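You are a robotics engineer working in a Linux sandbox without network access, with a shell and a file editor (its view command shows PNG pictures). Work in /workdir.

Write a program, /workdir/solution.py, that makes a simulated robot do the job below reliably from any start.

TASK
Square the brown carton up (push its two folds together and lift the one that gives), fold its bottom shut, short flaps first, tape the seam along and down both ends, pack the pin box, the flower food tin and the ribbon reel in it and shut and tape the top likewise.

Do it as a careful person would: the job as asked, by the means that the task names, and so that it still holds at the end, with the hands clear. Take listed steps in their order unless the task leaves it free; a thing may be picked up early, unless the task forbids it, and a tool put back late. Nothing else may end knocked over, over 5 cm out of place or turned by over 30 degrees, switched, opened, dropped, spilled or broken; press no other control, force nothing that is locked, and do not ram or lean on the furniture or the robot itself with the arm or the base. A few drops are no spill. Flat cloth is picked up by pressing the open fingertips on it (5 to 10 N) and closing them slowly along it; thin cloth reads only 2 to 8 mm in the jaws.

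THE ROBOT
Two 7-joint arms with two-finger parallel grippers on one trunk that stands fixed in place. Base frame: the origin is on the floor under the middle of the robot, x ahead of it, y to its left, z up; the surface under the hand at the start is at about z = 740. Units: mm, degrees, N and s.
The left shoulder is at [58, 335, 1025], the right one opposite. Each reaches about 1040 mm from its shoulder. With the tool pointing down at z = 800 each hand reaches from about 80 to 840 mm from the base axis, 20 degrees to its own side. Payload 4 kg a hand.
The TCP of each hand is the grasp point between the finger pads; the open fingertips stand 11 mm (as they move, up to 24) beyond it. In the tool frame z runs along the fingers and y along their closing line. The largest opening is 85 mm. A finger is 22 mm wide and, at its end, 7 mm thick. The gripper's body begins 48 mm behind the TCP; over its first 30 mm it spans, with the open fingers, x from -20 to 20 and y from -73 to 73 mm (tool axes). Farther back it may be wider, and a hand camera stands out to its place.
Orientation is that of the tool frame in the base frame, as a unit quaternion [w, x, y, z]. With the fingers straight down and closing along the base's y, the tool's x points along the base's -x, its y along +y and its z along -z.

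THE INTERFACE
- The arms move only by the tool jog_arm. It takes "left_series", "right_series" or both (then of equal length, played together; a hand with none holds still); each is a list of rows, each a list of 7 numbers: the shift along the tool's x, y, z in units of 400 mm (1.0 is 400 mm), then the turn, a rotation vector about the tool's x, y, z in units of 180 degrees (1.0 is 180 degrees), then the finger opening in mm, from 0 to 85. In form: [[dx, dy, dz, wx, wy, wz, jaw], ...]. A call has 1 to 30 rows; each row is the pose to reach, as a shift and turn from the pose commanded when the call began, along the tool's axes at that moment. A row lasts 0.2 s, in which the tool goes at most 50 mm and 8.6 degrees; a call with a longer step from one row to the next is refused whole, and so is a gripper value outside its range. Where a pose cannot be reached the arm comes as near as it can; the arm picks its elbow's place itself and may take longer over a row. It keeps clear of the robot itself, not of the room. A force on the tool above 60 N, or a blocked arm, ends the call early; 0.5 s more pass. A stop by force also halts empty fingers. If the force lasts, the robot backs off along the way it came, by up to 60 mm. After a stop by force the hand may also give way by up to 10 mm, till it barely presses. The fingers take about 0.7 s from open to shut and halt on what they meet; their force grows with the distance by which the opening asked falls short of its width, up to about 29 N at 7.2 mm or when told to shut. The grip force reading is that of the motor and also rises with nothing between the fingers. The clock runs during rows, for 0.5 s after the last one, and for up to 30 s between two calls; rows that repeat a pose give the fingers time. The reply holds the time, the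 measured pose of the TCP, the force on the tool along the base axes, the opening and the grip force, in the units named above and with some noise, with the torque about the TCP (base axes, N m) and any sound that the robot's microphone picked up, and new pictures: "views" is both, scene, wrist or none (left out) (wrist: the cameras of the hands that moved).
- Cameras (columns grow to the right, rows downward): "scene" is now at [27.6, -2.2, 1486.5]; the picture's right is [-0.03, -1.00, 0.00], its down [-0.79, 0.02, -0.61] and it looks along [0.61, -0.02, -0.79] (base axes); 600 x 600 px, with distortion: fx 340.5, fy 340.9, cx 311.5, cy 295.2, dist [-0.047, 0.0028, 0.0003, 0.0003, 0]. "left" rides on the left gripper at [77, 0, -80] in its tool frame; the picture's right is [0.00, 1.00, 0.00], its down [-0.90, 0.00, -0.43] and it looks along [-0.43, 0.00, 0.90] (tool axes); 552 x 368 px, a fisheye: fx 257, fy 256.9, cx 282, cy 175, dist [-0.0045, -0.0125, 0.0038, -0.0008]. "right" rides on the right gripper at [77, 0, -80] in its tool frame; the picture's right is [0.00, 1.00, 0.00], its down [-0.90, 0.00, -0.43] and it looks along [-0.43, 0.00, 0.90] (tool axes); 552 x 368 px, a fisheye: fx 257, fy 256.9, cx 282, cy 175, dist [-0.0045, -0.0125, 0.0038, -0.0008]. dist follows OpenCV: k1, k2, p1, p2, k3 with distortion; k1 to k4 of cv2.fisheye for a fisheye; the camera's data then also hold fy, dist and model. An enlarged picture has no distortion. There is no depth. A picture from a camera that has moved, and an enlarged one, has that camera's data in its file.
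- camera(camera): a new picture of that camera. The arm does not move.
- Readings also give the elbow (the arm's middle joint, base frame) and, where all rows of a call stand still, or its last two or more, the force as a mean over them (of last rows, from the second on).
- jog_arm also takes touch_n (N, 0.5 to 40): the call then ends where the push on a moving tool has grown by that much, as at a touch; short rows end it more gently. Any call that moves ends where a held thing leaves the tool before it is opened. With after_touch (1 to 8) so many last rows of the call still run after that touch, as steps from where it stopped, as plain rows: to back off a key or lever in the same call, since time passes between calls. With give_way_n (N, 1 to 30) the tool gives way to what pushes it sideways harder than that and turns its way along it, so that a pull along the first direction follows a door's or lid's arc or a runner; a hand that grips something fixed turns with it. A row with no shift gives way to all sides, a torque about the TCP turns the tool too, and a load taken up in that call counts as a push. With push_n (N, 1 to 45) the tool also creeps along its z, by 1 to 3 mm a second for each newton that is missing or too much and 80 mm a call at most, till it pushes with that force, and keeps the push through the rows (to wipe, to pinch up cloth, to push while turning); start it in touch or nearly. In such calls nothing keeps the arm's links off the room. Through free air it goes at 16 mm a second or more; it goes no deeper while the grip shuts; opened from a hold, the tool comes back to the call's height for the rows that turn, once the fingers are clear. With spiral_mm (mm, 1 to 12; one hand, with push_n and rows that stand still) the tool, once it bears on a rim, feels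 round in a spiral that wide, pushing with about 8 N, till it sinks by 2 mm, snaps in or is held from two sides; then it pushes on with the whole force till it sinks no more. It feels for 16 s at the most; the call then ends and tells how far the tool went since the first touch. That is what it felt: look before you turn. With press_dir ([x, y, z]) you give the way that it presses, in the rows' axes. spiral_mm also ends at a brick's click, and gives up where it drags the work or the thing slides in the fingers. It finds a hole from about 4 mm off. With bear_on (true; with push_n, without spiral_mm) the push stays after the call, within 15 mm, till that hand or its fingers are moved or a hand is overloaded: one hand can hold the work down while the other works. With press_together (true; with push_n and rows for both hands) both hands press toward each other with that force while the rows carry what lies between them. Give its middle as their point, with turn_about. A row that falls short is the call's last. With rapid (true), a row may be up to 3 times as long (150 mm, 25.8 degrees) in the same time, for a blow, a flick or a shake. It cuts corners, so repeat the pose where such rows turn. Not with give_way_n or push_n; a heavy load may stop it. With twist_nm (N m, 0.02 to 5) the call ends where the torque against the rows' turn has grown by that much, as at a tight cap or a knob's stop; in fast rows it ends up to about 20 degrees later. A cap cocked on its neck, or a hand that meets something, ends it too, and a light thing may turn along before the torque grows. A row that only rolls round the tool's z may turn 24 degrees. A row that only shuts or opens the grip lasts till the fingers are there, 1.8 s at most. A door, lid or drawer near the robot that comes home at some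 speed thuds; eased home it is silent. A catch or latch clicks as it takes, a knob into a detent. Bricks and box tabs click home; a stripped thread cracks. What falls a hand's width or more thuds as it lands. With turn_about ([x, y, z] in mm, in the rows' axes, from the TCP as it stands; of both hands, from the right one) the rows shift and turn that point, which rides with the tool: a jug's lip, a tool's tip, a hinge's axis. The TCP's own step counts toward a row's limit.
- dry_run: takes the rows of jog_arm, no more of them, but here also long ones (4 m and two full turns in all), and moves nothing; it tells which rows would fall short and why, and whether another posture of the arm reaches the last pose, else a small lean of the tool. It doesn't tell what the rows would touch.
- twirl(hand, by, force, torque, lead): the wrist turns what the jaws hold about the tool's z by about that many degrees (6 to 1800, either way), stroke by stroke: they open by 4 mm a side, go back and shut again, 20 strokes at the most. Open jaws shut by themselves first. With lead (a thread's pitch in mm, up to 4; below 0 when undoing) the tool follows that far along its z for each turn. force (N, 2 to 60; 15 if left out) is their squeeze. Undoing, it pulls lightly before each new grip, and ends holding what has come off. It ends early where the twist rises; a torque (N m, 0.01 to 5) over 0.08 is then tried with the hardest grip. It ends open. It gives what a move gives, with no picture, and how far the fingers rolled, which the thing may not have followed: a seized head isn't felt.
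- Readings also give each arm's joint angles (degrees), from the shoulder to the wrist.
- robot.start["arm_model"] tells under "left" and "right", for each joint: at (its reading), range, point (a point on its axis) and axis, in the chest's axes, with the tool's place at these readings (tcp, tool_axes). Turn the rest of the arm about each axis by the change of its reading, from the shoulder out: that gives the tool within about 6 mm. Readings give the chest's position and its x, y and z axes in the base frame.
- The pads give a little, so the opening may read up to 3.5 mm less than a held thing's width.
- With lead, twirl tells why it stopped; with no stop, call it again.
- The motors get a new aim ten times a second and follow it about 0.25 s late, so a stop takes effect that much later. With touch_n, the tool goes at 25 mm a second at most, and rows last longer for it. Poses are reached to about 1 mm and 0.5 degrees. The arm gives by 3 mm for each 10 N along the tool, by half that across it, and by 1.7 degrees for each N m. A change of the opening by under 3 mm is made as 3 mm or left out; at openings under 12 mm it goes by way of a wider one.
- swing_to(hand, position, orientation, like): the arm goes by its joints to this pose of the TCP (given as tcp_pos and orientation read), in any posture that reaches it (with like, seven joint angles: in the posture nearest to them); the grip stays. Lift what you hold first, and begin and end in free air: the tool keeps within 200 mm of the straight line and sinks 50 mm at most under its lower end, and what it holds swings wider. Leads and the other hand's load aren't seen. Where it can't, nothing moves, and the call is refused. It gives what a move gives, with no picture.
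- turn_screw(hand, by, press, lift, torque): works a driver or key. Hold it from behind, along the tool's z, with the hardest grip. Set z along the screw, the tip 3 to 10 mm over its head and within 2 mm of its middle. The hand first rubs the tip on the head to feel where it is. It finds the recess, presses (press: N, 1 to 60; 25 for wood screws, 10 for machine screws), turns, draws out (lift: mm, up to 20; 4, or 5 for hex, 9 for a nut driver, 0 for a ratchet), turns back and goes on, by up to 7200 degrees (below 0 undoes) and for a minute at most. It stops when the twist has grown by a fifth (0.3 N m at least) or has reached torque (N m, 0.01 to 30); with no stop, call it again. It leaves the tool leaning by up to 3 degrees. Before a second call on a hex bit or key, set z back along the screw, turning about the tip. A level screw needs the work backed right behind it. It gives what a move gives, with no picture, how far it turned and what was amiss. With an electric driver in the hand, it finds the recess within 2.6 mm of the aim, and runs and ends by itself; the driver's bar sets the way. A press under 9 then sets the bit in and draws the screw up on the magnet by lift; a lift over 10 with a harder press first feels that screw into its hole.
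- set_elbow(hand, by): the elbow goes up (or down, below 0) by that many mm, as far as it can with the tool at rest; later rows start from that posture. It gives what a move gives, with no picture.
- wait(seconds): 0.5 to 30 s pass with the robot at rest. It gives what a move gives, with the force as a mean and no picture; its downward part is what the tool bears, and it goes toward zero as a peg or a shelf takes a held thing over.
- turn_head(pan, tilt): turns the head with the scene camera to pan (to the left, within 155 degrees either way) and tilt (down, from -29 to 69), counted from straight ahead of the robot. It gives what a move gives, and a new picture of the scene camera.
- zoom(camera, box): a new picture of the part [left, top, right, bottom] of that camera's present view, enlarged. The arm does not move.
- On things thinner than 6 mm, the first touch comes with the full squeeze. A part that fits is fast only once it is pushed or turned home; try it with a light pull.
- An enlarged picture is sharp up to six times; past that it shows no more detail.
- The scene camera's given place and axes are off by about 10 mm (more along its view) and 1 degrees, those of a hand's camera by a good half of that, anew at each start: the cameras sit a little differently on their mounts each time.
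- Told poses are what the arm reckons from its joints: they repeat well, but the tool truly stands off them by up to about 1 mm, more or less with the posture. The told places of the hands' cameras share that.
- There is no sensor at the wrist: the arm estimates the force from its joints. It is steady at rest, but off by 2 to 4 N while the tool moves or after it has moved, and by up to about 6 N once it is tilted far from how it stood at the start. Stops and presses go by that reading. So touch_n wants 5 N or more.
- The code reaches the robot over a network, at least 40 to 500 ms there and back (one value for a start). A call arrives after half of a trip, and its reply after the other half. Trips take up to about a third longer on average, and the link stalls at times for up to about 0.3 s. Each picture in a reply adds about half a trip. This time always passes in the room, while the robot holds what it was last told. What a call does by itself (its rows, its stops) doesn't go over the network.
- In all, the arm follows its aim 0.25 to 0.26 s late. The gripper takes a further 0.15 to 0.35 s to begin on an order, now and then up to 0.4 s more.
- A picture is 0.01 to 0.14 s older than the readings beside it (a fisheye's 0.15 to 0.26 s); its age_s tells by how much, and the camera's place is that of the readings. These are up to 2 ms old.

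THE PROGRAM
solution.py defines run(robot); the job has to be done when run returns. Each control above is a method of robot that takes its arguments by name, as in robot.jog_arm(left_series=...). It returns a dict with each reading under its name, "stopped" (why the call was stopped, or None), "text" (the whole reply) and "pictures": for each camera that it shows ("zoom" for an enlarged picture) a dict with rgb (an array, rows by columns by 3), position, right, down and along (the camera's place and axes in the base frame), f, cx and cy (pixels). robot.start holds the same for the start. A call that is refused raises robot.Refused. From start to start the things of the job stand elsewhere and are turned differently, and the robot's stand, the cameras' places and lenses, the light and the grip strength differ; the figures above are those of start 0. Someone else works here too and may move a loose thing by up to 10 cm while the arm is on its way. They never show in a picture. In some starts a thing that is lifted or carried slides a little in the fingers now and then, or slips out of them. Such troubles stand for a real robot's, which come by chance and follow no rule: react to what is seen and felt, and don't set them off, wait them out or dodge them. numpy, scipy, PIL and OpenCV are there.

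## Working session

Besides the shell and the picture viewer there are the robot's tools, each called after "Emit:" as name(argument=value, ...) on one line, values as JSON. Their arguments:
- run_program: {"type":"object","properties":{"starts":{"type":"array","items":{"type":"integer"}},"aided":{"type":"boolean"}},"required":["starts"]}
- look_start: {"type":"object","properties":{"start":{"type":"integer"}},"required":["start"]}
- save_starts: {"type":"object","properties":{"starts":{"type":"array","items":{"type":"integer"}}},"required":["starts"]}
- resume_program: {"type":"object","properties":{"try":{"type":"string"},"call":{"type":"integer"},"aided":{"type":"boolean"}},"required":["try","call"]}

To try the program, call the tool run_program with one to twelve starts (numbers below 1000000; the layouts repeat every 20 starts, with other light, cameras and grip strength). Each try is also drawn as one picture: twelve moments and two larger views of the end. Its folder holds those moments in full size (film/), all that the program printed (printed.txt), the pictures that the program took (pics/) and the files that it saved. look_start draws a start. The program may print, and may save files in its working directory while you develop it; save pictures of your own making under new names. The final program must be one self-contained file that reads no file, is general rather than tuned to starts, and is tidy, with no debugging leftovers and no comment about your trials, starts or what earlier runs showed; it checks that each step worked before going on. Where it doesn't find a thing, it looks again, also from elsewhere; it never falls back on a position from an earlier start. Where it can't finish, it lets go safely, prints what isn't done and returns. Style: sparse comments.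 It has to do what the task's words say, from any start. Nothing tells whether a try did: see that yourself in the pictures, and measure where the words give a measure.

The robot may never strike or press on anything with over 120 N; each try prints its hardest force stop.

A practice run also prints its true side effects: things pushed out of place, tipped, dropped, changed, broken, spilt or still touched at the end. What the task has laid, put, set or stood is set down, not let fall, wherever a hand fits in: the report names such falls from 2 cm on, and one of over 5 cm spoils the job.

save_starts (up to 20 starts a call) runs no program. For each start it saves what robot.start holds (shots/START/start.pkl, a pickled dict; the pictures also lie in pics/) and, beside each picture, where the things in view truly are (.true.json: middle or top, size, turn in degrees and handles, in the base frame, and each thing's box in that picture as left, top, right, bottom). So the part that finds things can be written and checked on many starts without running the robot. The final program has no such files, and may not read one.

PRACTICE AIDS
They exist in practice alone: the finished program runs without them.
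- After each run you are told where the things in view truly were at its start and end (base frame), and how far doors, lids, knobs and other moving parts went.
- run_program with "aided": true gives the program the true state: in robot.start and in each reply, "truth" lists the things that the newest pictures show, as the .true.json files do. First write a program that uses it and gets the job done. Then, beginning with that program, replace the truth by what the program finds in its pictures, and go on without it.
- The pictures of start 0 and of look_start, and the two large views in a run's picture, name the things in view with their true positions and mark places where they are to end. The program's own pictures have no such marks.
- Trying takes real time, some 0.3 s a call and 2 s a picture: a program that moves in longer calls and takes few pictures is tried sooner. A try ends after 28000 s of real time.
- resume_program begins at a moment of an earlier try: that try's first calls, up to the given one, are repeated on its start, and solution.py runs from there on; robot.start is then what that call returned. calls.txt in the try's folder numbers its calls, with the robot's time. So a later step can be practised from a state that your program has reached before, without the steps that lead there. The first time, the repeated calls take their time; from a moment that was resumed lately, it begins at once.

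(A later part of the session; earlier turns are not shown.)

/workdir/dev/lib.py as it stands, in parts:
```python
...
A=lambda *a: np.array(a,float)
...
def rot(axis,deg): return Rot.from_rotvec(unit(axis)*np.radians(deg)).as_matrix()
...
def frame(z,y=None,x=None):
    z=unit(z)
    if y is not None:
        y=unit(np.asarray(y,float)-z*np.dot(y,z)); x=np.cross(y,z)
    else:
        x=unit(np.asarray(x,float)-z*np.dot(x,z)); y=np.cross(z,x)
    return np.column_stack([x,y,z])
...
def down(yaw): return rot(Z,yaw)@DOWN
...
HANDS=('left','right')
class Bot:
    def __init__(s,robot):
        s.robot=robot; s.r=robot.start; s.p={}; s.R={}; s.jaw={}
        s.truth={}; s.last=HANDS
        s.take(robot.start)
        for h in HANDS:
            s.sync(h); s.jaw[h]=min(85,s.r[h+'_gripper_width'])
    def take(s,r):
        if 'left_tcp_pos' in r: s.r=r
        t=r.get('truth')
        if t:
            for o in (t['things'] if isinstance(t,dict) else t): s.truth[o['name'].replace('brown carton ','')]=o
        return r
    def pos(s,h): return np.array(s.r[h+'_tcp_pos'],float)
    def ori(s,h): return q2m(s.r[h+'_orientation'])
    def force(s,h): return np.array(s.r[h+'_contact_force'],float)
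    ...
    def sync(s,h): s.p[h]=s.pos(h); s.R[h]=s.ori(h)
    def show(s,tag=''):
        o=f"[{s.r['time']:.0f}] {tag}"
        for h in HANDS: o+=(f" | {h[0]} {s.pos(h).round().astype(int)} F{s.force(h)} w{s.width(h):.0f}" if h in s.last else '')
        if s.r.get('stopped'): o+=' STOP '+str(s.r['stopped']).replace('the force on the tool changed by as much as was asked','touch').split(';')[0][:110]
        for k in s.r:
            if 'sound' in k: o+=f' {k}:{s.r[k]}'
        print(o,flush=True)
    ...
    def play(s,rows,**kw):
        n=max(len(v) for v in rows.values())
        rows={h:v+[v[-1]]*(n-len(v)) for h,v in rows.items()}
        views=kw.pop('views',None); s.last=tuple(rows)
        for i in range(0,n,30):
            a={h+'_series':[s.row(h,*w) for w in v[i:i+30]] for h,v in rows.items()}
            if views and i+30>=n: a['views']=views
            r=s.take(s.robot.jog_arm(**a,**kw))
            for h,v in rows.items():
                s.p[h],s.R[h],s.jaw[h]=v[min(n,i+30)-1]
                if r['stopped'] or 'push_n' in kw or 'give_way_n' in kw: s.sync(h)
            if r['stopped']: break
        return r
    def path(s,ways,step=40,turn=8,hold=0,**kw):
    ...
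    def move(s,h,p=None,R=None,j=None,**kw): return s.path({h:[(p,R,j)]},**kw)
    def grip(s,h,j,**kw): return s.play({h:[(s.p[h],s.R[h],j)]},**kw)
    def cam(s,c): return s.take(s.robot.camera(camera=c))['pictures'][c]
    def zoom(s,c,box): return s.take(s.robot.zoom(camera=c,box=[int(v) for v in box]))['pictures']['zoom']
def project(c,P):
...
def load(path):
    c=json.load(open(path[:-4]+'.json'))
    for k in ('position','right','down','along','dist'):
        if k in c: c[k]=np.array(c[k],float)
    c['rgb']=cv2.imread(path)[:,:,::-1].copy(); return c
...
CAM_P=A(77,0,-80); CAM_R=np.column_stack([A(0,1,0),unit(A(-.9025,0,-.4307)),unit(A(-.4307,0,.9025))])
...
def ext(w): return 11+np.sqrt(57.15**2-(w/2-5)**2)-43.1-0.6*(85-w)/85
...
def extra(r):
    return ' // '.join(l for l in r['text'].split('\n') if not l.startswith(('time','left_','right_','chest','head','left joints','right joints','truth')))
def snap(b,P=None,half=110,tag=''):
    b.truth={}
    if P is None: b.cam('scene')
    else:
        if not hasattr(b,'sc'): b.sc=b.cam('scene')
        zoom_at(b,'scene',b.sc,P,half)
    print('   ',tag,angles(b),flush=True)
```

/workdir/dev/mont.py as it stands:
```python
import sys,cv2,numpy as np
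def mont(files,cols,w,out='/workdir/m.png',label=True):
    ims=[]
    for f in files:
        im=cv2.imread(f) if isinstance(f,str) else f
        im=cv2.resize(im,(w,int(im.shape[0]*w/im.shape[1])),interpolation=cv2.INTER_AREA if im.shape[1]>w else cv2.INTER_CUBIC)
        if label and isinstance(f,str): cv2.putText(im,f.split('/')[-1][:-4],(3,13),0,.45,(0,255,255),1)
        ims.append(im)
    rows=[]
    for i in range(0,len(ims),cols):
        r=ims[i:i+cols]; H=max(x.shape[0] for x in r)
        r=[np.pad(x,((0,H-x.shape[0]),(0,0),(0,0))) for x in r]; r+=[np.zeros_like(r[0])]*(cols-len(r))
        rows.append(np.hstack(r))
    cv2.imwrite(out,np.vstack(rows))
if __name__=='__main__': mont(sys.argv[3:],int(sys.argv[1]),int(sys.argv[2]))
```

Emit:
resume_program(try="006_start2", call=3, aided=true)

```text
start 2: the program ran to its end; ended at 42 s after 27 calls; force stops 0; side effects: sundries is still touched; sundries right is still touched; sundries left is still touched; picture: runs/008_start2/film.png
truly, at the start (base frame, mm): brown carton middle [565.0, -100.0, 742.0], turned -99.0 degrees; pin box middle [639.0, 122.0, 754.0], turned 135.0 degrees; brown carton inside top [521.0, -94.0, 813.0], turned -99.0 degrees; flower food tin middle [490.0, 107.0, 760.0], turned -126.0 degrees; ribbon reel middle [401.0, 127.0, 755.0], turned 130.0 degrees; brown carton left bottom flap middle [488.0, -58.0, 748.0], turned to 0.0 degrees (shut 90.0, open 0.0); brown carton back bottom flap middle [459.0, -226.0, 751.0], turned to 0.0 degrees (shut 90.0, open 0.0); brown carton back wall middle [544.0, -239.0, 751.0], turned to 178.0 degrees (shut 90.0, open 0.0); brown carton left wall middle [570.0, -70.0, 748.0], turned to 2.0 degrees (shut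 90.0, open 0.0); brown carton front bottom flap middle [480.0, -87.0, 742.0], turned to 0.0 degrees (shut 90.0, open 0.0); brown carton back top flap middle [630.0, -251.0, 751.0], turned to 0.0 degrees (shut 90.0, open 0.0); brown carton left top flap middle [651.0, -83.0, 748.0], turned to 0.0 degrees (shut 90.0, open 0.0); red tape gun middle [536.0, -480.0, 769.0], turned 8.0 degrees; brown carton front top flap middle [650.0, -113.0, 742.0], turned to 0.0 degrees (shut 90.0, open 0.0); carton leaflet middle [836.0, -218.0, 873.0], turned -86.0 degrees
truly, at the end (base frame, mm): brown carton middle [568.0, -96.0, 754.0], turned -99.0 degrees; pin box middle [639.0, 122.0, 754.0], turned 135.0 degrees; brown carton inside top [525.0, -81.0, 825.0], turned -99.0 degrees; flower food tin middle [490.0, 107.0, 760.0], turned -126.0 degrees; ribbon reel middle [401.0, 127.0, 755.0], turned 130.0 degrees; brown carton left wall middle [573.0, -66.0, 757.0], turned to 2.0 degrees (shut 90.0, open 0.0); brown carton right wall middle [542.0, -263.0, 778.0], turned to 2.0 degrees (shut 90.0, open 0.0); brown carton back wall middle [547.0, -232.0, 781.0], turned to 178.0 degrees (shut 90.0, open 0.0); brown carton left top flap middle [654.0, -79.0, 757.0], turned to 0.0 degrees (shut 90.0, open 0.0); brown carton left bottom flap middle [491.0, -53.0, 757.0], turned to 0.0 degrees (shut 90.0, open 0.0); brown carton right bottom flap middle [461.0, -250.0, 778.0], turned to -0.0 degrees (shut 90.0, open 0.0); brown carton right top flap middle [623.0, -276.0, 778.0], turned to -0.0 degrees (shut 90.0, open 0.0); brown carton front top flap middle [653.0, -110.0, 754.0], turned to 0.0 degrees (shut 90.0, open 0.0); red tape gun middle [536.0, -480.0, 769.0], turned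 8.0 degrees; brown carton front bottom flap middle [483.0, -83.0, 754.0], turned to 0.0 degrees (shut 90.0, open 0.0); brown carton back bottom flap middle [461.0, -219.0, 781.0], turned to 0.0 degrees (shut 90.0, open 0.0)
truly, parts that move: brown carton left bottom flap turns from 90 (shut) to 0 (open) degrees: 0 at the start, 0 to 0 on the way, 0 at the end; brown carton back bottom flap turns from 90 (shut) to 0 (open) degrees: 0 at the start, 0 to 0 on the way, 0 at the end; brown carton back wall turns from 90 (shut) to 0 (open) degrees: 178 at the start, 178 to 178 on the way, 178 at the end; brown carton left wall turns from 90 (shut) to 0 (open) degrees: 2 at the start, 2 to 2 on the way, 2 at the end; brown carton front bottom flap turns from 90 (shut) to 0 (open) degrees: 0 at the start, 0 to 0 on the way, 0 at the end; brown carton back top flap turns from 90 (shut) to 0 (open) degrees: 0 at the start, 0 to 0 on the way, 0 at the end; brown carton left top flap turns from 90 (shut) to 0 (open) degrees: 0 at the start, 0 to 0 on the way, 0 at the end; brown carton front top flap turns from 90 (shut) to 0 (open) degrees: 0 at the start, 0 to 0 on the way, 0 at the end
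3 11.4  0.6] w70 | r [ 526 -348  758] F[ -1.8 -11.    1.4] w70
      bw=178 lw=2 lbf=0 rbf=0 fbf=0 bbf=0 ltf=0 ftf=0 btf=0 bro:[566.0, -100.0, 742.0] y-99.0 t0 ins:[522.0, -93.0, 813.0] y-99.0 tNone
[22] d13 | l [584  10 758] F[-0.3 13.4  1.4] w70 | r [ 526 -347  758] F[ -1.8 -12.3   1.3] w70
      bw=178 lw=2 lbf=0 rbf=0 fbf=0 bbf=0 ltf=0 ftf=0 btf=0 bro:[566.0, -100.0, 742.0] y-99.0 t0 ins:[522.0, -93.0, 813.0] y-99.0 tNone
[24] d15 | l [584  10 758] F[ 0.9 15.3  1.6] w70 | r [ 526 -347  758] F[ -2.1 -15.1   1.8] w70
      bw=178 lw=2 lbf=0 rbf=0 fbf=0 bbf=0 ltf=0 ftf=0 btf=0 bro:[566.0, -100.0, 742.0] y-99.0 t0 ins:[522.0, -93.0, 813.0] y-99.0 tNone
[26] d17 | l [585  10 758] F[ 0.  17.6  2.7] w70 | r [ 527 -347  758] F[ -2.9 -17.4   1.8] w70
      bw=178 lw=2 lbf=0 rbf=0 fbf=0 bbf=0 ltf=0 ftf=0 btf=0 bro:[567.0, -100.0, 742.0] y-99.0 t0 ins:[523.0, -93.0, 813.0] y-99.0 tNone
[28] d19 | l [585  10 758] F[ 1.2 19.2  2.7] w70 | r [ 527 -347  758] F[ -2.7 -20.5   1.7] w70
      bw=178 lw=2 lbf=0 rbf=0 fbf=0 bbf=0 ltf=0 ftf=0 btf=0 bro:[567.0, -99.0, 742.0] y-99.0 t0 ins:[523.0, -93.0, 813.0] y-99.0 tNone
[30] d21 | l [585  10 758] F[-0.3 21.4  3. ] w71 | r [ 527 -346  758] F[ -3.2 -21.9   2.1] w70
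      bw=178 lw=2 lbf=0 rbf=0 fbf=0 bbf=0 ltf=0 ftf=0 btf=0 bro:[567.0, -99.0, 742.0] y-99.0 t0 ins:[523.0, -92.0, 813.0] y-99.0 tNone
[32] a4 | l [585  10 758] F[ 1.2 22.   3.1] w70 | r [ 527 -346  761] F[ -2.8 -22.9   0.4] w70
      bw=178 lw=2 lbf=0 rbf=0 fbf=0 bbf=0 ltf=0 ftf=0 btf=0 bro:[567.0, -99.0, 743.0] y-99.0 t1 ins:[523.0, -91.0, 814.0] y-99.0 tNone
[34] a8 | l [585  10 758] F[ 1.2 22.5  3. ] w70 | r [ 527 -345  772] F[ -2.5 -22.8   0.5] w70
      bw=178 lw=2 lbf=0 rbf=0 fbf=0 bbf=0 ltf=0 ftf=0 btf=0 bro:[567.0, -99.0, 746.0] y-99.0 t2 ins:[524.0, -89.0, 817.0] y-99.0 tNone
[37] a12 | l [585  11 758] F[ 1.3 22.8  2.9] w70 | r [ 527 -344  781] F[ -3.  -23.9   1.8] w70
      bw=178 lw=2 lbf=0 rbf=0 fbf=0 bbf=0 ltf=0 ftf=0 btf=0 bro:[567.0, -98.0, 749.0] y-99.0 t4 ins:[524.0, -86.0, 820.0] y-99.0 tNone
[39] a16 | l [586  11 758] F[ 1.3 23.4  3. ] w70 | r [ 528 -343  791] F[ -4.2 -24.9   2.4] w70
      bw=178 lw=2 lbf=0 rbf=0 fbf=0 bbf=0 ltf=0 ftf=0 btf=0 bro:[568.0, -97.0, 751.0] y-99.0 t6 ins:[525.0, -84.0, 823.0] y-99.0 tNone
[42] a20 | l [586  12 758] F[ 1.5 24.3  3. ] w70 | r [ 528 -341  801] F[ -3.4 -26.    2.9] w70
      bw=178 lw=2 lbf=0 rbf=0 fbf=0 bbf=0 ltf=0 ftf=0 btf=0 bro:[568.0, -97.0, 754.0] y-99.0 t7 ins:[525.0, -81.0, 825.0] y-99.0 tNone
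```

```bash
cd /workdir/runs; head -4 006_start2/calls.txt; cat $(ls -d 0* | tail -1)/printed.txt | sed 's/ lbf.*bro/ bro/; s/ins:.*//' | head -12
```

```text
1 1.3 s jog_arm
2 8.1 s jog_arm
3 10.2 s jog_arm
4 12.4 s jog_arm
[13]  | l [583  14 757] F[-0.1  2.   0.2] w70 | r [ 526 -353  757] F[-0.8 -1.1  1. ] w70
[15] d5 | l [583   9 758] F[-0.5  3.2 -0.8] w70 | r [ 526 -348  758] F[-0.7 -2.7  0.6] w70
[16] d7 | l [583   9 758] F[-0.3  5.7 -0.4] w70 | r [ 526 -348  758] F[-1.  -5.2  1.3] w70
[18] d9 | l [583   9 758] F[0.  8.3 0.2] w70 | r [ 527 -348  758] F[-1.5 -7.7  1.2] w70
[20] d11 | l [584  10 758] F[ 0.3 11.4  0.6] w70 | r [ 526 -348  758] F[ -1.8 -11.    1.4] w70
      bw=178 lw=2 bro:[566.0, -100.0, 742.0] y-99.0 t0 
[22] d13 | l [584  10 758] F[-0.3 13.4  1.4] w70 | r [ 526 -347  758] F[ -1.8 -12.3   1.3] w70
      bw=178 lw=2 bro:[566.0, -100.0, 742.0] y-99.0 t0 
[24] d15 | l [584  10 758] F[ 0.9 15.3  1.6] w70 | r [ 526 -347  758] F[ -2.1 -15.1   1.8] w70
      bw=178 lw=2 bro:[566.0, -100.0, 742.0] y-99.0 t0 
[26] d17 | l [585  10 758] F[ 0.  17.6  2.7] w70 | r [ 527 -347  758] F[ -2.9 -17.4   1.8] w70
      bw=178 lw=2 bro:[567.0, -100.0, 742.0] y-99.0 t0 
```

```bash
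cd /workdir; cat > solution.py <<'E'
import sys,time; sys.path.insert(0,'/workdir/dev')
from lib import *
def run(robot):
    b=Bot(robot); t0=time.time()
    u=rot(Z,-99)@X; C=A(565,-100,740); h=np.cross(Z,u)
    W=70; e=ext(W)
    def lean(s,a): return frame(-Z*np.cos(np.radians(a))+s*u*np.sin(np.radians(a)),x=-s*u)
    RL=lean(1,8); RR=lean(-1,15)
    def tcp(c,R): return c-R@A(-11,0,e)
    def corner(hand): return b.pos(hand)+b.ori(hand)@A(-11,0,e)
    L=C-u*100+Z*3.5; Rr=C+u*240+Z*9.3
    b.path({'left':[(tcp(L-u*5+Z*15,RL),RL,W),(tcp(L-u*3,RL),)],'right':[(tcp(Rr+u*5+Z*15,RR),RR,W),(tcp(Rr+u*3,RR),)]},hold=3)
    opened=False
    for d in (0,5,10,15,20,25,30,35,40):
        b.path({'left':[(tcp(L+u*d,RL),)],'right':[(tcp(Rr-u*d,RR),)]},hold=2,step=2.5)
        cl,cr=corner('left')-C,corner('right')-C
        gap=(cr-cl)@u
        print(f"d{d} t{time.time()-t0:.0f}/{b.r['time']:.0f} gap {gap:.1f} z {cl[2]:.1f} {cr[2]:.1f} F {b.force('left')} {b.force('right')} lean {np.degrees(np.arcsin(b.ori('left')[:,2]@u)):.1f} {np.degrees(np.arcsin(b.ori('right')[:,2]@u)):.1f}",b.r['stopped'])
        if gap<335 or b.r['stopped']: break
    snap(b,C+u*70+Z*40); print(time.time()-t0)
    for a in (4,8,12):
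        t=np.radians(a)
        b.path({'left':[(b.p['left'],)],'right':[(b.p['right']+Z*6,)]},step=4,hold=3); b.show(f'a{a}')
    snap(b,C+u*70+Z*40); print(time.time()-t0)
E
```

```text
(no output)
```

Emit:
resume_program(try="006_start2", call=3, aided=true)

```text
start 2: the program ran to its end; ended at 33 s after 15 calls; force stops 0; side effects: none; picture: runs/009_start2/film.png
truly, at the start (base frame, mm): brown carton middle [565.0, -100.0, 742.0], turned -99.0 degrees; pin box middle [639.0, 122.0, 754.0], turned 135.0 degrees; brown carton inside top [521.0, -94.0, 813.0], turned -99.0 degrees; flower food tin middle [490.0, 107.0, 760.0], turned -126.0 degrees; ribbon reel middle [401.0, 127.0, 755.0], turned 130.0 degrees; brown carton left bottom flap middle [488.0, -58.0, 748.0], turned to 0.0 degrees (shut 90.0, open 0.0); brown carton back bottom flap middle [459.0, -226.0, 751.0], turned to 0.0 degrees (shut 90.0, open 0.0); brown carton back wall middle [544.0, -239.0, 751.0], turned to 178.0 degrees (shut 90.0, open 0.0); brown carton left wall middle [570.0, -70.0, 748.0], turned to 2.0 degrees (shut 90.0, open 0.0); brown carton front bottom flap middle [480.0, -87.0, 742.0], turned to 0.0 degrees (shut 90.0, open 0.0); brown carton back top flap middle [630.0, -251.0, 751.0], turned to 0.0 degrees (shut 90.0, open 0.0); brown carton left top flap middle [651.0, -83.0, 748.0], turned to 0.0 degrees (shut 90.0, open 0.0); red tape gun middle [536.0, -480.0, 769.0], turned 8.0 degrees; brown carton front top flap middle [650.0, -113.0, 742.0], turned to 0.0 degrees (shut 90.0, open 0.0); carton leaflet middle [836.0, -218.0, 873.0], turned -86.0 degrees
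truly, at the end (base frame, mm): brown carton middle [573.0, -94.0, 742.0], turned -100.0 degrees; pin box middle [639.0, 122.0, 754.0], turned 135.0 degrees; brown carton inside top [529.0, -86.0, 813.0], turned -100.0 degrees; flower food tin middle [490.0, 107.0, 760.0], turned -126.0 degrees; ribbon reel middle [401.0, 127.0, 755.0], turned 130.0 degrees; brown carton left wall middle [578.0, -64.0, 748.0], turned to 2.0 degrees (shut 90.0, open 0.0); brown carton right wall middle [544.0, -261.0, 744.0], turned to 2.0 degrees (shut 90.0, open 0.0); brown carton back wall middle [549.0, -232.0, 751.0], turned to 178.0 degrees (shut 90.0, open 0.0); brown carton left bottom flap middle [497.0, -50.0, 748.0], turned to 0.0 degrees (shut 90.0, open 0.0); brown carton left top flap middle [659.0, -78.0, 748.0], turned to 0.0 degrees (shut 90.0, open 0.0); brown carton right bottom flap middle [463.0, -247.0, 744.0], turned to 0.0 degrees (shut 90.0, open 0.0); brown carton right top flap middle [626.0, -275.0, 744.0], turned to 0.0 degrees (shut 90.0, open 0.0); red tape gun middle [536.0, -480.0, 769.0], turned 8.0 degrees; brown carton front bottom flap middle [488.0, -79.0, 742.0], turned to 0.1 degrees (shut 90.0, open 0.0); brown carton front top flap middle [658.0, -108.0, 742.0], turned to 0.1 degrees (shut 90.0, open 0.0); brown carton back bottom flap middle [464.0, -217.0, 751.0], turned to 0.0 degrees (shut 90.0, open 0.0)
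truly, parts that move: brown carton left bottom flap turns from 90 (shut) to 0 (open) degrees: 0 at the start, 0 to 0 on the way, 0 at the end; brown carton back bottom flap turns from 90 (shut) to 0 (open) degrees: 0 at the start, 0 to 0 on the way, 0 at the end; brown carton back wall turns from 90 (shut) to 0 (open) degrees: 178 at the start, 178 to 178 on the way, 178 at the end; brown carton left wall turns from 90 (shut) to 0 (open) degrees: 2 at the start, 2 to 2 on the way, 2 at the end; brown carton front bottom flap turns from 90 (shut) to 0 (open) degrees: 0 at the start, 0 to 0.1 on the way, 0.1 at the end; brown carton back top flap turns from 90 (shut) to 0 (open) degrees: 0 at the start, 0 to 0 on the way, 0 at the end; brown carton left top flap turns from 90 (shut) to 0 (open) degrees: 0 at the start, 0 to 0 on the way, 0 at the end; brown carton front top flap turns from 90 (shut) to 0 (open) degrees: 0 at the start, 0 to 0.1 on the way, 0.1 at the end
d0 t7/14 gap 339.5 z 4.1 9.7 F [ 0.6  2.1 -1.6] [-1.1 -1.   0.7] lean 8.3 -15.2 None
d5 t11/16 gap 338.8 z 3.6 9.8 F [ 0.6  7.6 -1.3] [-2.5 -7.3  1.1] lean 7.9 -14.9 None
d10 t16/18 gap 338.7 z 3.6 10.0 F [ 1.4 13.5  0.2] [ -2.9 -13.5   0.9] lean 7.6 -14.6 None
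d15 t20/19 gap 338.4 z 3.4 9.9 F [ 2.1 20.3  1. ] [ -4.1 -19.7   0.8] lean 7.1 -14.3 None
d20 t24/21 gap 338.1 z 3.6 9.9 F [ 2.6 25.5  2.4] [ -5.1 -26.3   0.7] lean 6.8 -13.9 None
d25 t29/22 gap 338.3 z 3.2 9.8 F [ 3.  31.6  3.7] [ -6.2 -31.1   1.1] lean 6.4 -13.6 None
d30 t33/24 gap 337.9 z 3.2 10.1 F [ 5.6 32.9  4.8] [ -6.8 -35.9   1.5] lean 5.6 -13.2 None
d35 t41/27 gap 339.7 z 4.3 10.3 F [-0.5  2.7  0. ] [-1.  -2.2  1.5] lean 3.4 -13.1 stopped in row 4 (left hand): the arm was blocked; the commanded pose is now the measured one
      bw=178 lw=2 lbf=0 rbf=0 fbf=0 bbf=0 ltf=0 ftf=0 btf=0 bro:[572.0, -94.0, 742.0] y-100.0 t0 ins:[528.0, -86.0, 814.0] y-100.0 tNone
46.17696475982666
[29] a4 | l [592  17 760] F[-0.6  2.8 -0.8] w70 | r [ 530 -343  766] F[-1.2 -2.  -0.6] w70 STOP stopped in row 1 (right hand): the held thing left the tool
[30] a8 | l [592  17 760] F[-0.8  0.9 -0.7] w70 | r [ 530 -343  771] F[-0.4 -0.3 -0.2] w70
[32] a12 | l [591  17 760] F[-0.7  0.2 -0.4] w70 | r [ 530 -343  777] F[ 0.3 -0.2  0.4] w70
      bw=178 lw=2 lbf=0 rbf=0 fbf=0 bbf=0 ltf=0 ftf=0 btf=0 bro:[573.0, -94.0, 742.0] y-100.0 t0 ins:[529.0, -86.0, 813.0] y-100.0 tNone
57.478991985321045
```

```bash
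cd /workdir; cat > solution.py <<'E'
import sys,time; sys.path.insert(0,'/workdir/dev')
from lib import *
def run(robot):
    b=Bot(robot); t0=time.time()
    u=rot(Z,-99)@X; C=A(565,-100,740); h=np.cross(Z,u)
    def camz(hand,P,half):
        R=b.ori(hand); Rc=R@CAM_R
        c=dict(position=b.pos(hand)+R@CAM_P,right=Rc[:,0],down=Rc[:,1],along=Rc[:,2],f=257,cx=282,cy=175,model='fisheye',dist=[0,0,0,0])
        x,y=project(c,P); x=np.clip(x,half,552-half); y=np.clip(y,half,368-half); b.zoom(hand,[x-half,y-half,x+half,y+half])
    def lean(s,a): return frame(-Z*np.cos(np.radians(a))+s*u*np.sin(np.radians(a)),x=-s*u)
    b.path({'left':[(C-u*125+Z*45-h*50,lean(1,25),85)],'right':[(C+u*265+Z*35-h*50,lean(-1,25),85)]},hold=3)
    camz('left',C-u*100-h*50+Z*4,32); camz('right',C+u*240-h*50+Z*8,32)
    b.path({'left':[(C-u*125+Z*200,lean(1,0),85)],'right':[(C+u*240+Z*200,lean(-1,0),85)]})
    b.path({'right':[(C+u*200+Z*200-h*100,down(-50)),(C+u*70+Z*50-h*150,frame(-Z+h*.45,x=-h))]},hold=3); b.show(); print(extra(b.r))
    camz('right',C+u*70-h*120+Z*6,80)
    b.path({'right':[(C+u*200+Z*50-h*150,)]},hold=3)
    camz('right',C+u*220-h*120+Z*6,50)
E
```

```text
(no output)
```

Emit:
resume_program(try="006_start2", call=3)

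```text
start 2: the program ran to its end; ended at 24 s after 8 calls; force stops 0; side effects: none; picture: runs/010_start2/film.png
truly, at the start (base frame, mm): brown carton middle [565.0, -100.0, 742.0], turned -99.0 degrees; pin box middle [639.0, 122.0, 754.0], turned 135.0 degrees; brown carton inside top [521.0, -94.0, 813.0], turned -99.0 degrees; flower food tin middle [490.0, 107.0, 760.0], turned -126.0 degrees; ribbon reel middle [401.0, 127.0, 755.0], turned 130.0 degrees; brown carton left bottom flap middle [488.0, -58.0, 748.0], turned to 0.0 degrees (shut 90.0, open 0.0); brown carton back bottom flap middle [459.0, -226.0, 751.0], turned to 0.0 degrees (shut 90.0, open 0.0); brown carton back wall middle [544.0, -239.0, 751.0], turned to 178.0 degrees (shut 90.0, open 0.0); brown carton left wall middle [570.0, -70.0, 748.0], turned to 2.0 degrees (shut 90.0, open 0.0); brown carton front bottom flap middle [480.0, -87.0, 742.0], turned to 0.0 degrees (shut 90.0, open 0.0); brown carton back top flap middle [630.0, -251.0, 751.0], turned to 0.0 degrees (shut 90.0, open 0.0); brown carton left top flap middle [651.0, -83.0, 748.0], turned to 0.0 degrees (shut 90.0, open 0.0); red tape gun middle [536.0, -480.0, 769.0], turned 8.0 degrees; brown carton front top flap middle [650.0, -113.0, 742.0], turned to 0.0 degrees (shut 90.0, open 0.0); carton leaflet middle [836.0, -218.0, 873.0], turned -86.0 degrees
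truly, at the end (base frame, mm): brown carton middle [565.0, -100.0, 742.0], turned -99.0 degrees; pin box middle [639.0, 122.0, 754.0], turned 135.0 degrees; brown carton inside top [521.0, -94.0, 813.0], turned -99.0 degrees; flower food tin middle [490.0, 107.0, 760.0], turned -126.0 degrees; ribbon reel middle [401.0, 127.0, 755.0], turned 130.0 degrees; brown carton back bottom flap middle [459.0, -226.0, 751.0], turned to 0.0 degrees (shut 90.0, open 0.0); brown carton right bottom flap middle [458.0, -256.0, 744.0], turned to -0.0 degrees (shut 90.0, open 0.0); brown carton back wall middle [544.0, -239.0, 751.0], turned to 178.0 degrees (shut 90.0, open 0.0); brown carton front bottom flap middle [480.0, -87.0, 742.0], turned to 0.0 degrees (shut 90.0, open 0.0); brown carton left bottom flap middle [488.0, -58.0, 748.0], turned to 0.0 degrees (shut 90.0, open 0.0); brown carton left wall middle [570.0, -70.0, 748.0], turned to 2.0 degrees (shut 90.0, open 0.0); brown carton left top flap middle [651.0, -83.0, 748.0], turned to 0.0 degrees (shut 90.0, open 0.0); brown carton back top flap middle [630.0, -251.0, 751.0], turned to 0.0 degrees (shut 90.0, open 0.0); brown carton front top flap middle [650.0, -113.0, 742.0], turned to 0.0 degrees (shut 90.0, open 0.0); red tape gun middle [536.0, -480.0, 769.0], turned 8.0 degrees; carton leaflet middle [836.0, -218.0, 873.0], turned -86.0 degrees
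truly, parts that move: brown carton left bottom flap turns from 90 (shut) to 0 (open) degrees: 0 at the start, 0 to 0 on the way, 0 at the end; brown carton back bottom flap turns from 90 (shut) to 0 (open) degrees: 0 at the start, 0 to 0 on the way, 0 at the end; brown carton back wall turns from 90 (shut) to 0 (open) degrees: 178 at the start, 178 to 178 on the way, 178 at the end; brown carton left wall turns from 90 (shut) to 0 (open) degrees: 2 at the start, 2 to 2 on the way, 2 at the end; brown carton front bottom flap turns from 90 (shut) to 0 (open) degrees: 0 at the start, 0 to 0 on the way, 0 at the end; brown carton back top flap turns from 90 (shut) to 0 (open) degrees: 0 at the start, 0 to 0 on the way, 0 at the end; brown carton left top flap turns from 90 (shut) to 0 (open) degrees: 0 at the start, 0 to 0 on the way, 0 at the end; brown carton front top flap turns from 90 (shut) to 0 (open) degrees: 0 at the start, 0 to 0 on the way, 0 at the end
[21]  | r [ 405 -146  791] F[ 0.8 -1.2  1.1] w85
```

```bash
cd /workdir/runs/010*; python3 /workdir/dev/mont.py 2 650 pics/*zoom*.png
```

```text
(no output)
```

View /workdir/m.png

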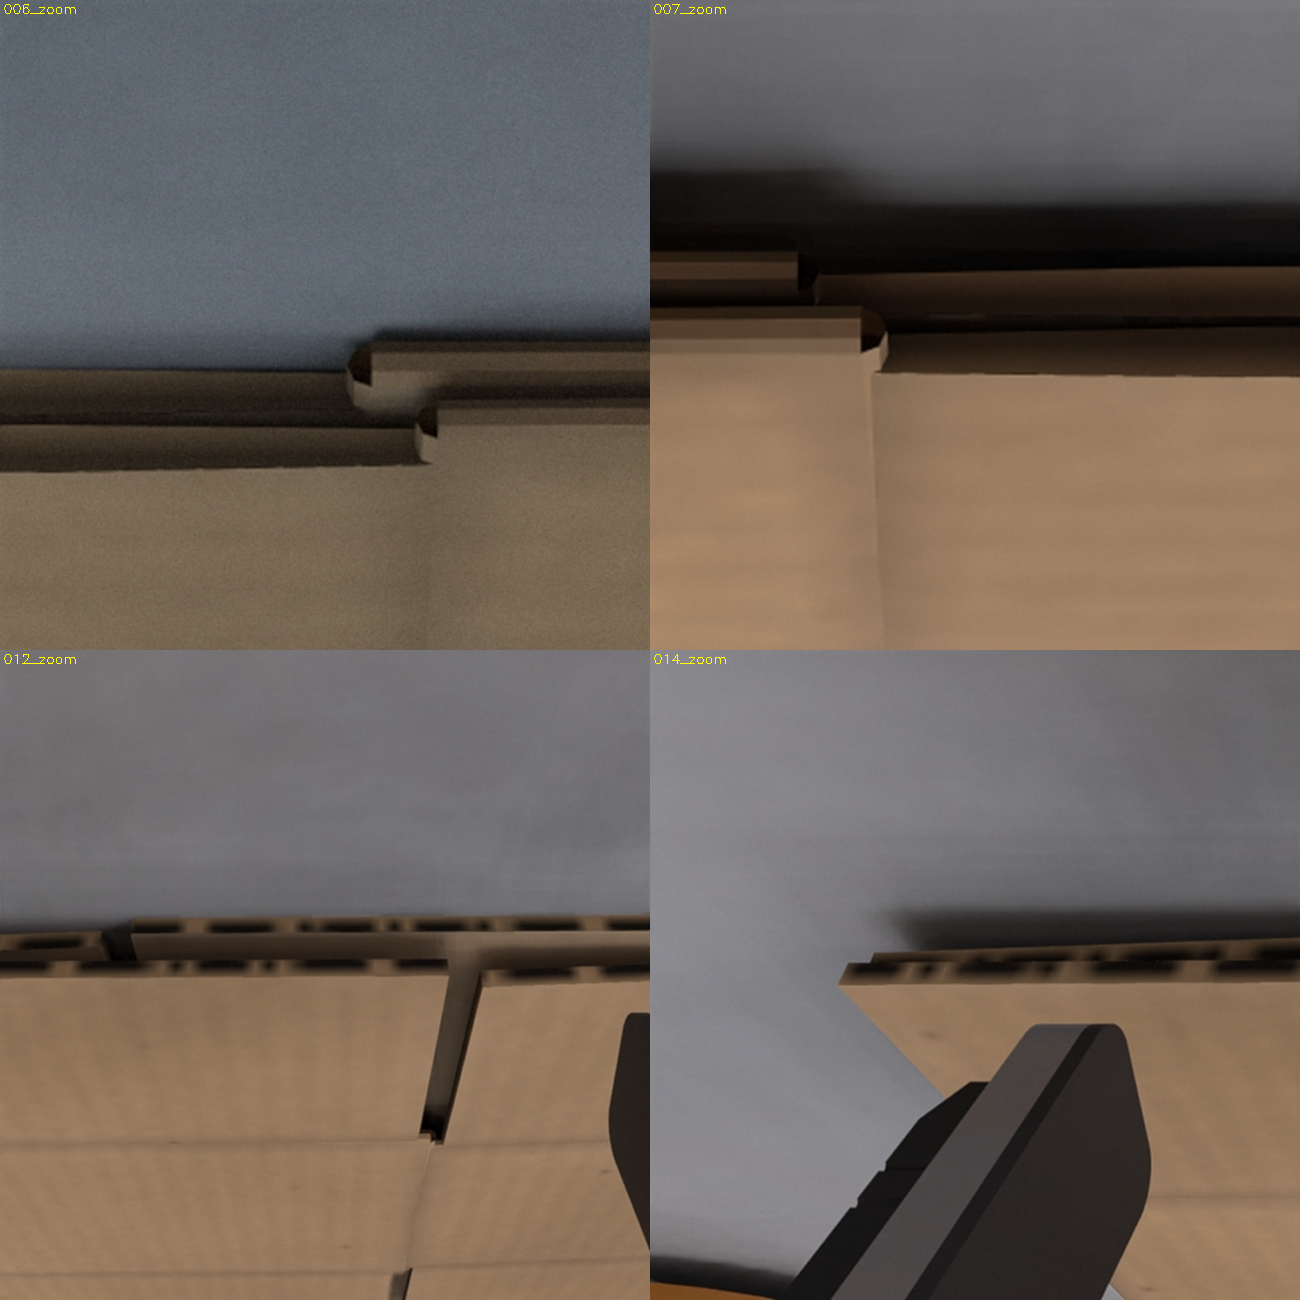

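```bash
cd /workdir; cat > solution.py <<'E'
import sys,time; sys.path.insert(0,'/workdir/dev')
from lib import *
def run(robot):
    b=Bot(robot); t0=time.time()
    u=rot(Z,-99)@X; C=A(565,-100,740); h=np.cross(Z,u)
    W=70; e=ext(W)
    def lean(s,a): return frame(-Z*np.cos(np.radians(a))+s*u*np.sin(np.radians(a)),x=-s*u)
    def tcp(c,R): return c-R@A(-11,0,e)
    def corner(hand): return b.pos(hand)+b.ori(hand)@A(-11,0,e)
    def rep(tag):
        cl,cr=corner('left')-C,corner('right')-C
        gap=np.linalg.norm(cr-cl)
        print(f"{tag} gap {gap:.1f} z {cl[2]:.1f} {cr[2]:.1f} F {b.force('left')} {b.force('right')}",b.r['stopped'] or '')
        return gap
    for la,zl,ra,zr,d in ((8,3.3,15,8,22),(5,2.2,12,5.5,22),(12,4.8,15,9.3,22)):
        RL=lean(1,la); RR=lean(-1,ra)
        L=C-u*100+Z*zl; Rr=C+u*240+Z*zr
        b.path({'left':[(tcp(L-u*7+Z*15,RL),RL,W),(tcp(L-u*6,RL),)],'right':[(tcp(Rr+u*7+Z*15,RR),RR,W),(tcp(Rr+u*6,RR),)]},hold=2)
        b.path({'left':[(tcp(L+u*d,RL),)],'right':[(tcp(Rr-u*d,RR),)]},hold=2,step=5); g0=rep('push')
        for z in (3,6,12,20):
            b.path({'left':[(b.p['left'],)],'right':[(tcp(Rr-u*d+Z*z,RR),)]},hold=2,step=2); g=rep(f'z{z}')
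        snap(b,C+u*70+Z*40)
        if b.truth['left wall']['now']>3: return
        b.path({'right':[(tcp(Rr-u*d,RR),)]},step=8)
        b.path({'left':[(tcp(L-u*7,RL),)],'right':[(tcp(Rr+u*7,RR),)]},step=10)
E
```

```text
(no output)
```

Emit:
resume_program(try="006_start2", call=3, aided=true)

```text
start 2: the program ran to its end; ended at 24 s after 8 calls; force stops 0; side effects: sundries right is still touched; sundries back is still touched; sundries left is still touched; picture: runs/011_start2/film.png
truly, at the start (base frame, mm): brown carton middle [565.0, -100.0, 742.0], turned -99.0 degrees; pin box middle [639.0, 122.0, 754.0], turned 135.0 degrees; brown carton inside top [521.0, -94.0, 813.0], turned -99.0 degrees; flower food tin middle [490.0, 107.0, 760.0], turned -126.0 degrees; ribbon reel middle [401.0, 127.0, 755.0], turned 130.0 degrees; brown carton left bottom flap middle [488.0, -58.0, 748.0], turned to 0.0 degrees (shut 90.0, open 0.0); brown carton back bottom flap middle [459.0, -226.0, 751.0], turned to 0.0 degrees (shut 90.0, open 0.0); brown carton back wall middle [544.0, -239.0, 751.0], turned to 178.0 degrees (shut 90.0, open 0.0); brown carton left wall middle [570.0, -70.0, 748.0], turned to 2.0 degrees (shut 90.0, open 0.0); brown carton front bottom flap middle [480.0, -87.0, 742.0], turned to 0.0 degrees (shut 90.0, open 0.0); brown carton back top flap middle [630.0, -251.0, 751.0], turned to 0.0 degrees (shut 90.0, open 0.0); brown carton left top flap middle [651.0, -83.0, 748.0], turned to 0.0 degrees (shut 90.0, open 0.0); red tape gun middle [536.0, -480.0, 769.0], turned 8.0 degrees; brown carton front top flap middle [650.0, -113.0, 742.0], turned to 0.0 degrees (shut 90.0, open 0.0); carton leaflet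 middle [836.0, -218.0, 873.0], turned -86.0 degrees
truly, at the end (base frame, mm): brown carton middle [569.0, -99.0, 742.0], turned -98.0 degrees; pin box middle [639.0, 122.0, 754.0], turned 135.0 degrees; brown carton inside top [525.0, -93.0, 813.0], turned -98.0 degrees; flower food tin middle [490.0, 107.0, 760.0], turned -126.0 degrees; ribbon reel middle [401.0, 127.0, 755.0], turned 130.0 degrees; brown carton left wall middle [574.0, -68.0, 759.0], turned to 10.9 degrees (shut 90.0, open 0.0); brown carton right wall middle [545.0, -267.0, 755.0], turned to 10.9 degrees (shut 90.0, open 0.0); brown carton back wall middle [549.0, -235.0, 772.0], turned to 169.1 degrees (shut 90.0, open 0.0); brown carton left top flap middle [656.0, -80.0, 759.0], turned to 0.0 degrees (shut 90.0, open 0.0); brown carton right bottom flap middle [463.0, -254.0, 755.0], turned to -0.0 degrees (shut 90.0, open 0.0); brown carton left bottom flap middle [493.0, -56.0, 759.0], turned to 0.0 degrees (shut 90.0, open 0.0); brown carton right top flap middle [626.0, -279.0, 755.0], turned to -0.0 degrees (shut 90.0, open 0.0); red tape gun middle [536.0, -480.0, 769.0], turned 8.0 degrees; brown carton back bottom flap middle [464.0, -223.0, 772.0], turned to 0.0 degrees (shut 90.0, open 0.0); brown carton front top flap middle [655.0, -112.0, 742.0], turned to 0.0 degrees (shut 90.0, open 0.0); brown carton front bottom flap middle [484.0, -87.0, 742.0], turned to 0.0 degrees (shut 90.0, open 0.0)
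truly, parts that move: brown carton left bottom flap turns from 90 (shut) to 0 (open) degrees: 0 at the start, 0 to 0 on the way, 0 at the end; brown carton back bottom flap turns from 90 (shut) to 0 (open) degrees: 0 at the start, 0 to 0 on the way, 0 at the end; brown carton back wall turns from 90 (shut) to 0 (open) degrees: 178 at the start, 169.1 to 178 on the way, 169.1 at the end; brown carton left wall turns from 90 (shut) to 0 (open) degrees: 2 at the start, 2 to 10.9 on the way, 10.9 at the end; brown carton front bottom flap turns from 90 (shut) to 0 (open) degrees: 0 at the start, 0 to 0 on the way, 0 at the end; brown carton back top flap turns from 90 (shut) to 0 (open) degrees: 0 at the start, 0 to 0 on the way, 0 at the end; brown carton left top flap turns from 90 (shut) to 0 (open) degrees: 0 at the start, 0 to 0 on the way, 0 at the end; brown carton front top flap turns from 90 (shut) to 0 (open) degrees: 0 at the start, 0 to 0 on the way, 0 at the end
push gap 338.0 z 3.9 8.3 F [ 1.5 27.4  3.5] [ -6.7 -28.2   1.5] 
z3 gap 337.7 z 3.9 10.9 F [ 1.9 27.4  3.8] [ -5.9 -27.1   0.4] 
z6 gap 338.1 z 3.8 14.3 F [ 1.7 27.5  3.6] [ -6.2 -26.9   0.9] 
z12 gap 338.9 z 3.8 20.5 F [ 2.5 27.9  2.8] [ -7.  -26.9   2. ] 
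z20 gap 336.9 z 3.8 29.1 F [ 2.5 27.9  2.8] [ -6.2 -24.2   3.2] 
      bw=169 lw=10 lbf=0 rbf=0 fbf=0 bbf=0 ltf=0 ftf=0 btf=0 bro:[569.0, -99.0, 742.0] y-98.0 t0 ins:[525.0, -93.0, 813.0] y-98.0 tNone
```

```bash
cd /workdir; python3 - <<'E'
s=open('dev/lib.py').read()
s=s.replace("""            s.sync(h); s.jaw[h]=min(85,s.r[h+'_gripper_width'])
""","""            s.sync(h); s.jaw[h]=min(85,s.r[h+'_gripper_width'])
        import glob
        for f in sorted(glob.glob('/workdir/runs/*/state_%.1f.pkl'%s.r['time']))[::-1]:
            d=pickle.load(open(f,'rb'))
            if all(np.linalg.norm(d['m'][h]-s.pos(h))<1 for h in HANDS): s.p,s.R,s.jaw=d['p'],d['R'],d['jaw']; print('state',f); break
    def save(s):
        pickle.dump(dict(p=s.p,R=s.R,jaw=s.jaw,m={h:s.pos(h) for h in HANDS}),open('state_%.1f.pkl'%s.r['time'],'wb'))
""")
s=s.replace("""            if r['stopped']: break
        return r""","""            if extra(r) and not r['stopped']: print('  !',extra(r)[:400])
            s.save()
            if r['stopped']: break
        return r""")
s=s.replace("""return s.take(s.robot.camera(camera=c))['pictures'][c]""","""r=s.take(s.robot.camera(camera=c)); s.save(); return r['pictures'][c]""")
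s=s.replace("""return s.take(s.robot.zoom(camera=c,box=[int(v) for v in box]))['pictures']['zoom']""","""r=s.take(s.robot.zoom(camera=c,box=[int(v) for v in box])); s.save(); return r['pictures']['zoom']""")
open('dev/lib.py','w').write(s)
E
cat > solution.py <<'E'
import sys,time; sys.path.insert(0,'/workdir/dev')
from lib import *
def run(robot):
    b=Bot(robot); t0=time.time()
    u=rot(Z,-99)@X; C=A(565,-100,740); h=np.cross(Z,u)
    W=70; e=ext(W)
    def lean(s,a): return frame(-Z*np.cos(np.radians(a))+s*u*np.sin(np.radians(a)),x=-s*u)
    def tcp(c,R): return c-R@A(-11,0,e)
    RL=lean(1,8); RR=lean(-1,15); L=C-u*100+Z*3.3; Rr=C+u*240+Z*8
    b.p={'left':tcp(L+u*22,RL),'right':tcp(Rr-u*22+Z*20,RR)}; b.R={'left':RL,'right':RR}; b.jaw={'left':W,'right':W}
    def pose(a,d):
        t=np.radians(a); la=np.interp(a,[10,60],[8,32]); RL=lean(1,la)
        zl=22*np.sin(np.radians(la))+.7
        return (tcp(C-u*(100-d+np.interp(a,[10,60,90,110],[0,1,4,9]))+Z*zl,RL),RL),(tcp(C+u*(100+140*np.cos(t)+4*np.sin(t)-d)+Z*(3.5+140*np.sin(t)-np.interp(a,[10,60],[0,12])),RR),RR)
    def go(l):
        w=[pose(a,d) for a,d in l]
        b.path({'left':[x[0] for x in w],'right':[x[1] for x in w]},hold=3,step=8,turn=3); b.show(str(l[-1]))
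    def release():
        b.move('right',b.p['right']+u*70-Z*10,step=10,hold=3); snap(b,C+u*70+Z*50,tag='released')
    go([(13,12),(16,6),(20,3)]); go([(25,2),(30,1)]); snap(b,C+u*70+Z*50)
    go([(40,0),(50,0),(60,0)]); snap(b,C+u*70+Z*50); release()
    go([(30,0),(40,0),(50,0),(60,0),(70,0),(80,0),(90,0)]); snap(b,C+u*70+Z*50); release()
    b.take(robot.wait(seconds=10)); snap(b,C+u*70+Z*50)
E
tail -2 runs/011_start2/calls.txt
```

```text
10 22.8 s camera
11 23.2 s zoom
```

Emit:
resume_program(try="011_start2", call=9, aided=true)

```text
start 2: the program ran to its end; ended at 57 s after 14 calls; force stops 0; side effects: none; picture: runs/012_start2/film.png
truly, at the start (base frame, mm): brown carton middle [565.0, -100.0, 742.0], turned -99.0 degrees; pin box middle [639.0, 122.0, 754.0], turned 135.0 degrees; brown carton inside top [521.0, -94.0, 813.0], turned -99.0 degrees; flower food tin middle [490.0, 107.0, 760.0], turned -126.0 degrees; ribbon reel middle [401.0, 127.0, 755.0], turned 130.0 degrees; brown carton left bottom flap middle [488.0, -58.0, 748.0], turned to 0.0 degrees (shut 90.0, open 0.0); brown carton back bottom flap middle [459.0, -226.0, 751.0], turned to 0.0 degrees (shut 90.0, open 0.0); brown carton back wall middle [544.0, -239.0, 751.0], turned to 178.0 degrees (shut 90.0, open 0.0); brown carton left wall middle [570.0, -70.0, 748.0], turned to 2.0 degrees (shut 90.0, open 0.0); brown carton front bottom flap middle [480.0, -87.0, 742.0], turned to 0.0 degrees (shut 90.0, open 0.0); brown carton back top flap middle [630.0, -251.0, 751.0], turned to 0.0 degrees (shut 90.0, open 0.0); brown carton left top flap middle [651.0, -83.0, 748.0], turned to 0.0 degrees (shut 90.0, open 0.0); red tape gun middle [536.0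, -480.0, 769.0], turned 8.0 degrees; brown carton front top flap middle [650.0, -113.0, 742.0], turned to 0.0 degrees (shut 90.0, open 0.0); carton leaflet middle [836.0, -218.0, 873.0], turned -86.0 degrees
truly, at the end (base frame, mm): brown carton middle [564.0, -101.0, 742.0], turned -99.0 degrees; pin box middle [639.0, 122.0, 754.0], turned 135.0 degrees; brown carton inside top [520.0, -94.0, 813.0], turned -99.0 degrees; flower food tin middle [490.0, 107.0, 760.0], turned -126.0 degrees; ribbon reel middle [401.0, 127.0, 755.0], turned 130.0 degrees; brown carton left wall middle [570.0, -67.0, 768.0], turned to 19.0 degrees (shut 90.0, open 0.0); brown carton back wall middle [544.0, -232.0, 791.0], turned to 161.0 degrees (shut 90.0, open 0.0); brown carton right wall middle [538.0, -266.0, 765.0], turned to 19.0 degrees (shut 90.0, open 0.0); brown carton left top flap middle [651.0, -80.0, 768.0], turned to 0.0 degrees (shut 90.0, open 0.0); brown carton left bottom flap middle [489.0, -54.0, 768.0], turned to 0.0 degrees (shut 90.0, open 0.0); brown carton back top flap middle [629.0, -245.0, 791.0], turned to 0.0 degrees (shut 90.0, open 0.0); brown carton back bottom flap middle [458.0, -218.0, 791.0], turned to 0.0 degrees (shut 90.0, open 0.0); brown carton right top flap middle [619.0, -279.0, 765.0], turned to -0.0 degrees (shut 90.0, open 0.0); brown carton right bottom flap middle [457.0, -253.0, 765.0], turned to -0.0 degrees (shut 90.0, open 0.0); brown carton front top flap middle [650.0, -115.0, 742.0], turned to 0.3 degrees (shut 90.0, open 0.0); brown carton front bottom flap middle [479.0, -87.0, 742.0], turned to 0.3 degrees (shut 90.0, open 0.0)
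truly, parts that move: brown carton left bottom flap turns from 90 (shut) to 0 (open) degrees: 0 at the start, 0 to 0 on the way, 0 at the end; brown carton back bottom flap turns from 90 (shut) to 0 (open) degrees: 0 at the start, 0 to 0 on the way, 0 at the end; brown carton back wall turns from 90 (shut) to 0 (open) degrees: 178 at the start, 123.9 to 178 on the way, 161 at the end; brown carton left wall turns from 90 (shut) to 0 (open) degrees: 2 at the start, 2 to 56.1 on the way, 19 at the end; brown carton front bottom flap turns from 90 (shut) to 0 (open) degrees: 0 at the start, 0 to 0.3 on the way, 0.3 at the end; brown carton back top flap turns from 90 (shut) to 0 (open) degrees: 0 at the start, 0 to 0 on the way, 0 at the end; brown carton left top flap turns from 90 (shut) to 0 (open) degrees: 0 at the start, 0 to 0 on the way, 0 at the end; brown carton front top flap turns from 90 (shut) to 0 (open) degrees: 0 at the start, 0 to 0.3 on the way, 0.3 at the end
[25] (20, 3) | l [584  14 758] F[0.9 4.9 1.4] w70 | r [ 527 -346  802] F[-2.2 -6.9  0.5] w70
[27] (30, 1) | l [585  19 759] F[ 2.   4.5 -2.8] w70 | r [ 528 -339  823] F[-1.9 -7.2  1.2] w70
      bw=170 lw=9 lbf=0 rbf=0 fbf=0 bbf=0 ltf=0 ftf=0 btf=0 bro:[566.0, -95.0, 756.0] y-99.0 t7 ins:[524.0, -80.0, 828.0] y-99.0 tNone
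[31] (60, 0) | l [585  21 760] F[ 0.9  3.1 -1.7] w70 | r [ 536 -290  869] F[-1.4 -7.   6.7] w71
      rw=56 bw=123 lw=56 lbf=0 rbf=0 fbf=0 bbf=0 ltf=0 rtf=0 ftf=0 btf=0 bro:[566.0, -96.0, 746.0] y-99.0 t3 ins:[522.0, -92.0, 818.0] y-99.0 tNone
    released  bw=161 lw=19 lbf=0 rbf=0 fbf=0 bbf=0 ltf=0 ftf=0 btf=0 bro:[564.0, -101.0, 742.0] y-99.0 t0 ins:[520.0, -94.0, 813.0] y-99.0 tNone
[42] (90, 0) | l [584  19 762] F[ 1.  -1.9 -1.9] w70 | r [ 546 -217  885] F[ 0.3 -0.5  0.5] w70
      bw=161 lw=19 lbf=0 rbf=0 fbf=0 bbf=0 ltf=0 ftf=0 btf=0 bro:[564.0, -101.0, 742.0] y-99.0 t0 ins:[520.0, -94.0, 813.0] y-99.0 tNone
    released  bw=161 lw=19 lbf=0 rbf=0 fbf=0 bbf=0 ltf=0 ftf=0 btf=0 bro:[564.0, -101.0, 742.0] y-99.0 t0 ins:[520.0, -94.0, 813.0] y-99.0 tNone
      bw=161 lw=19 lbf=0 rbf=0 fbf=0 bbf=0 ltf=0 ftf=0 btf=0 bro:[564.0, -101.0, 742.0] y-99.0 t0 ins:[520.0, -94.0, 813.0] y-99.0 tNone
```

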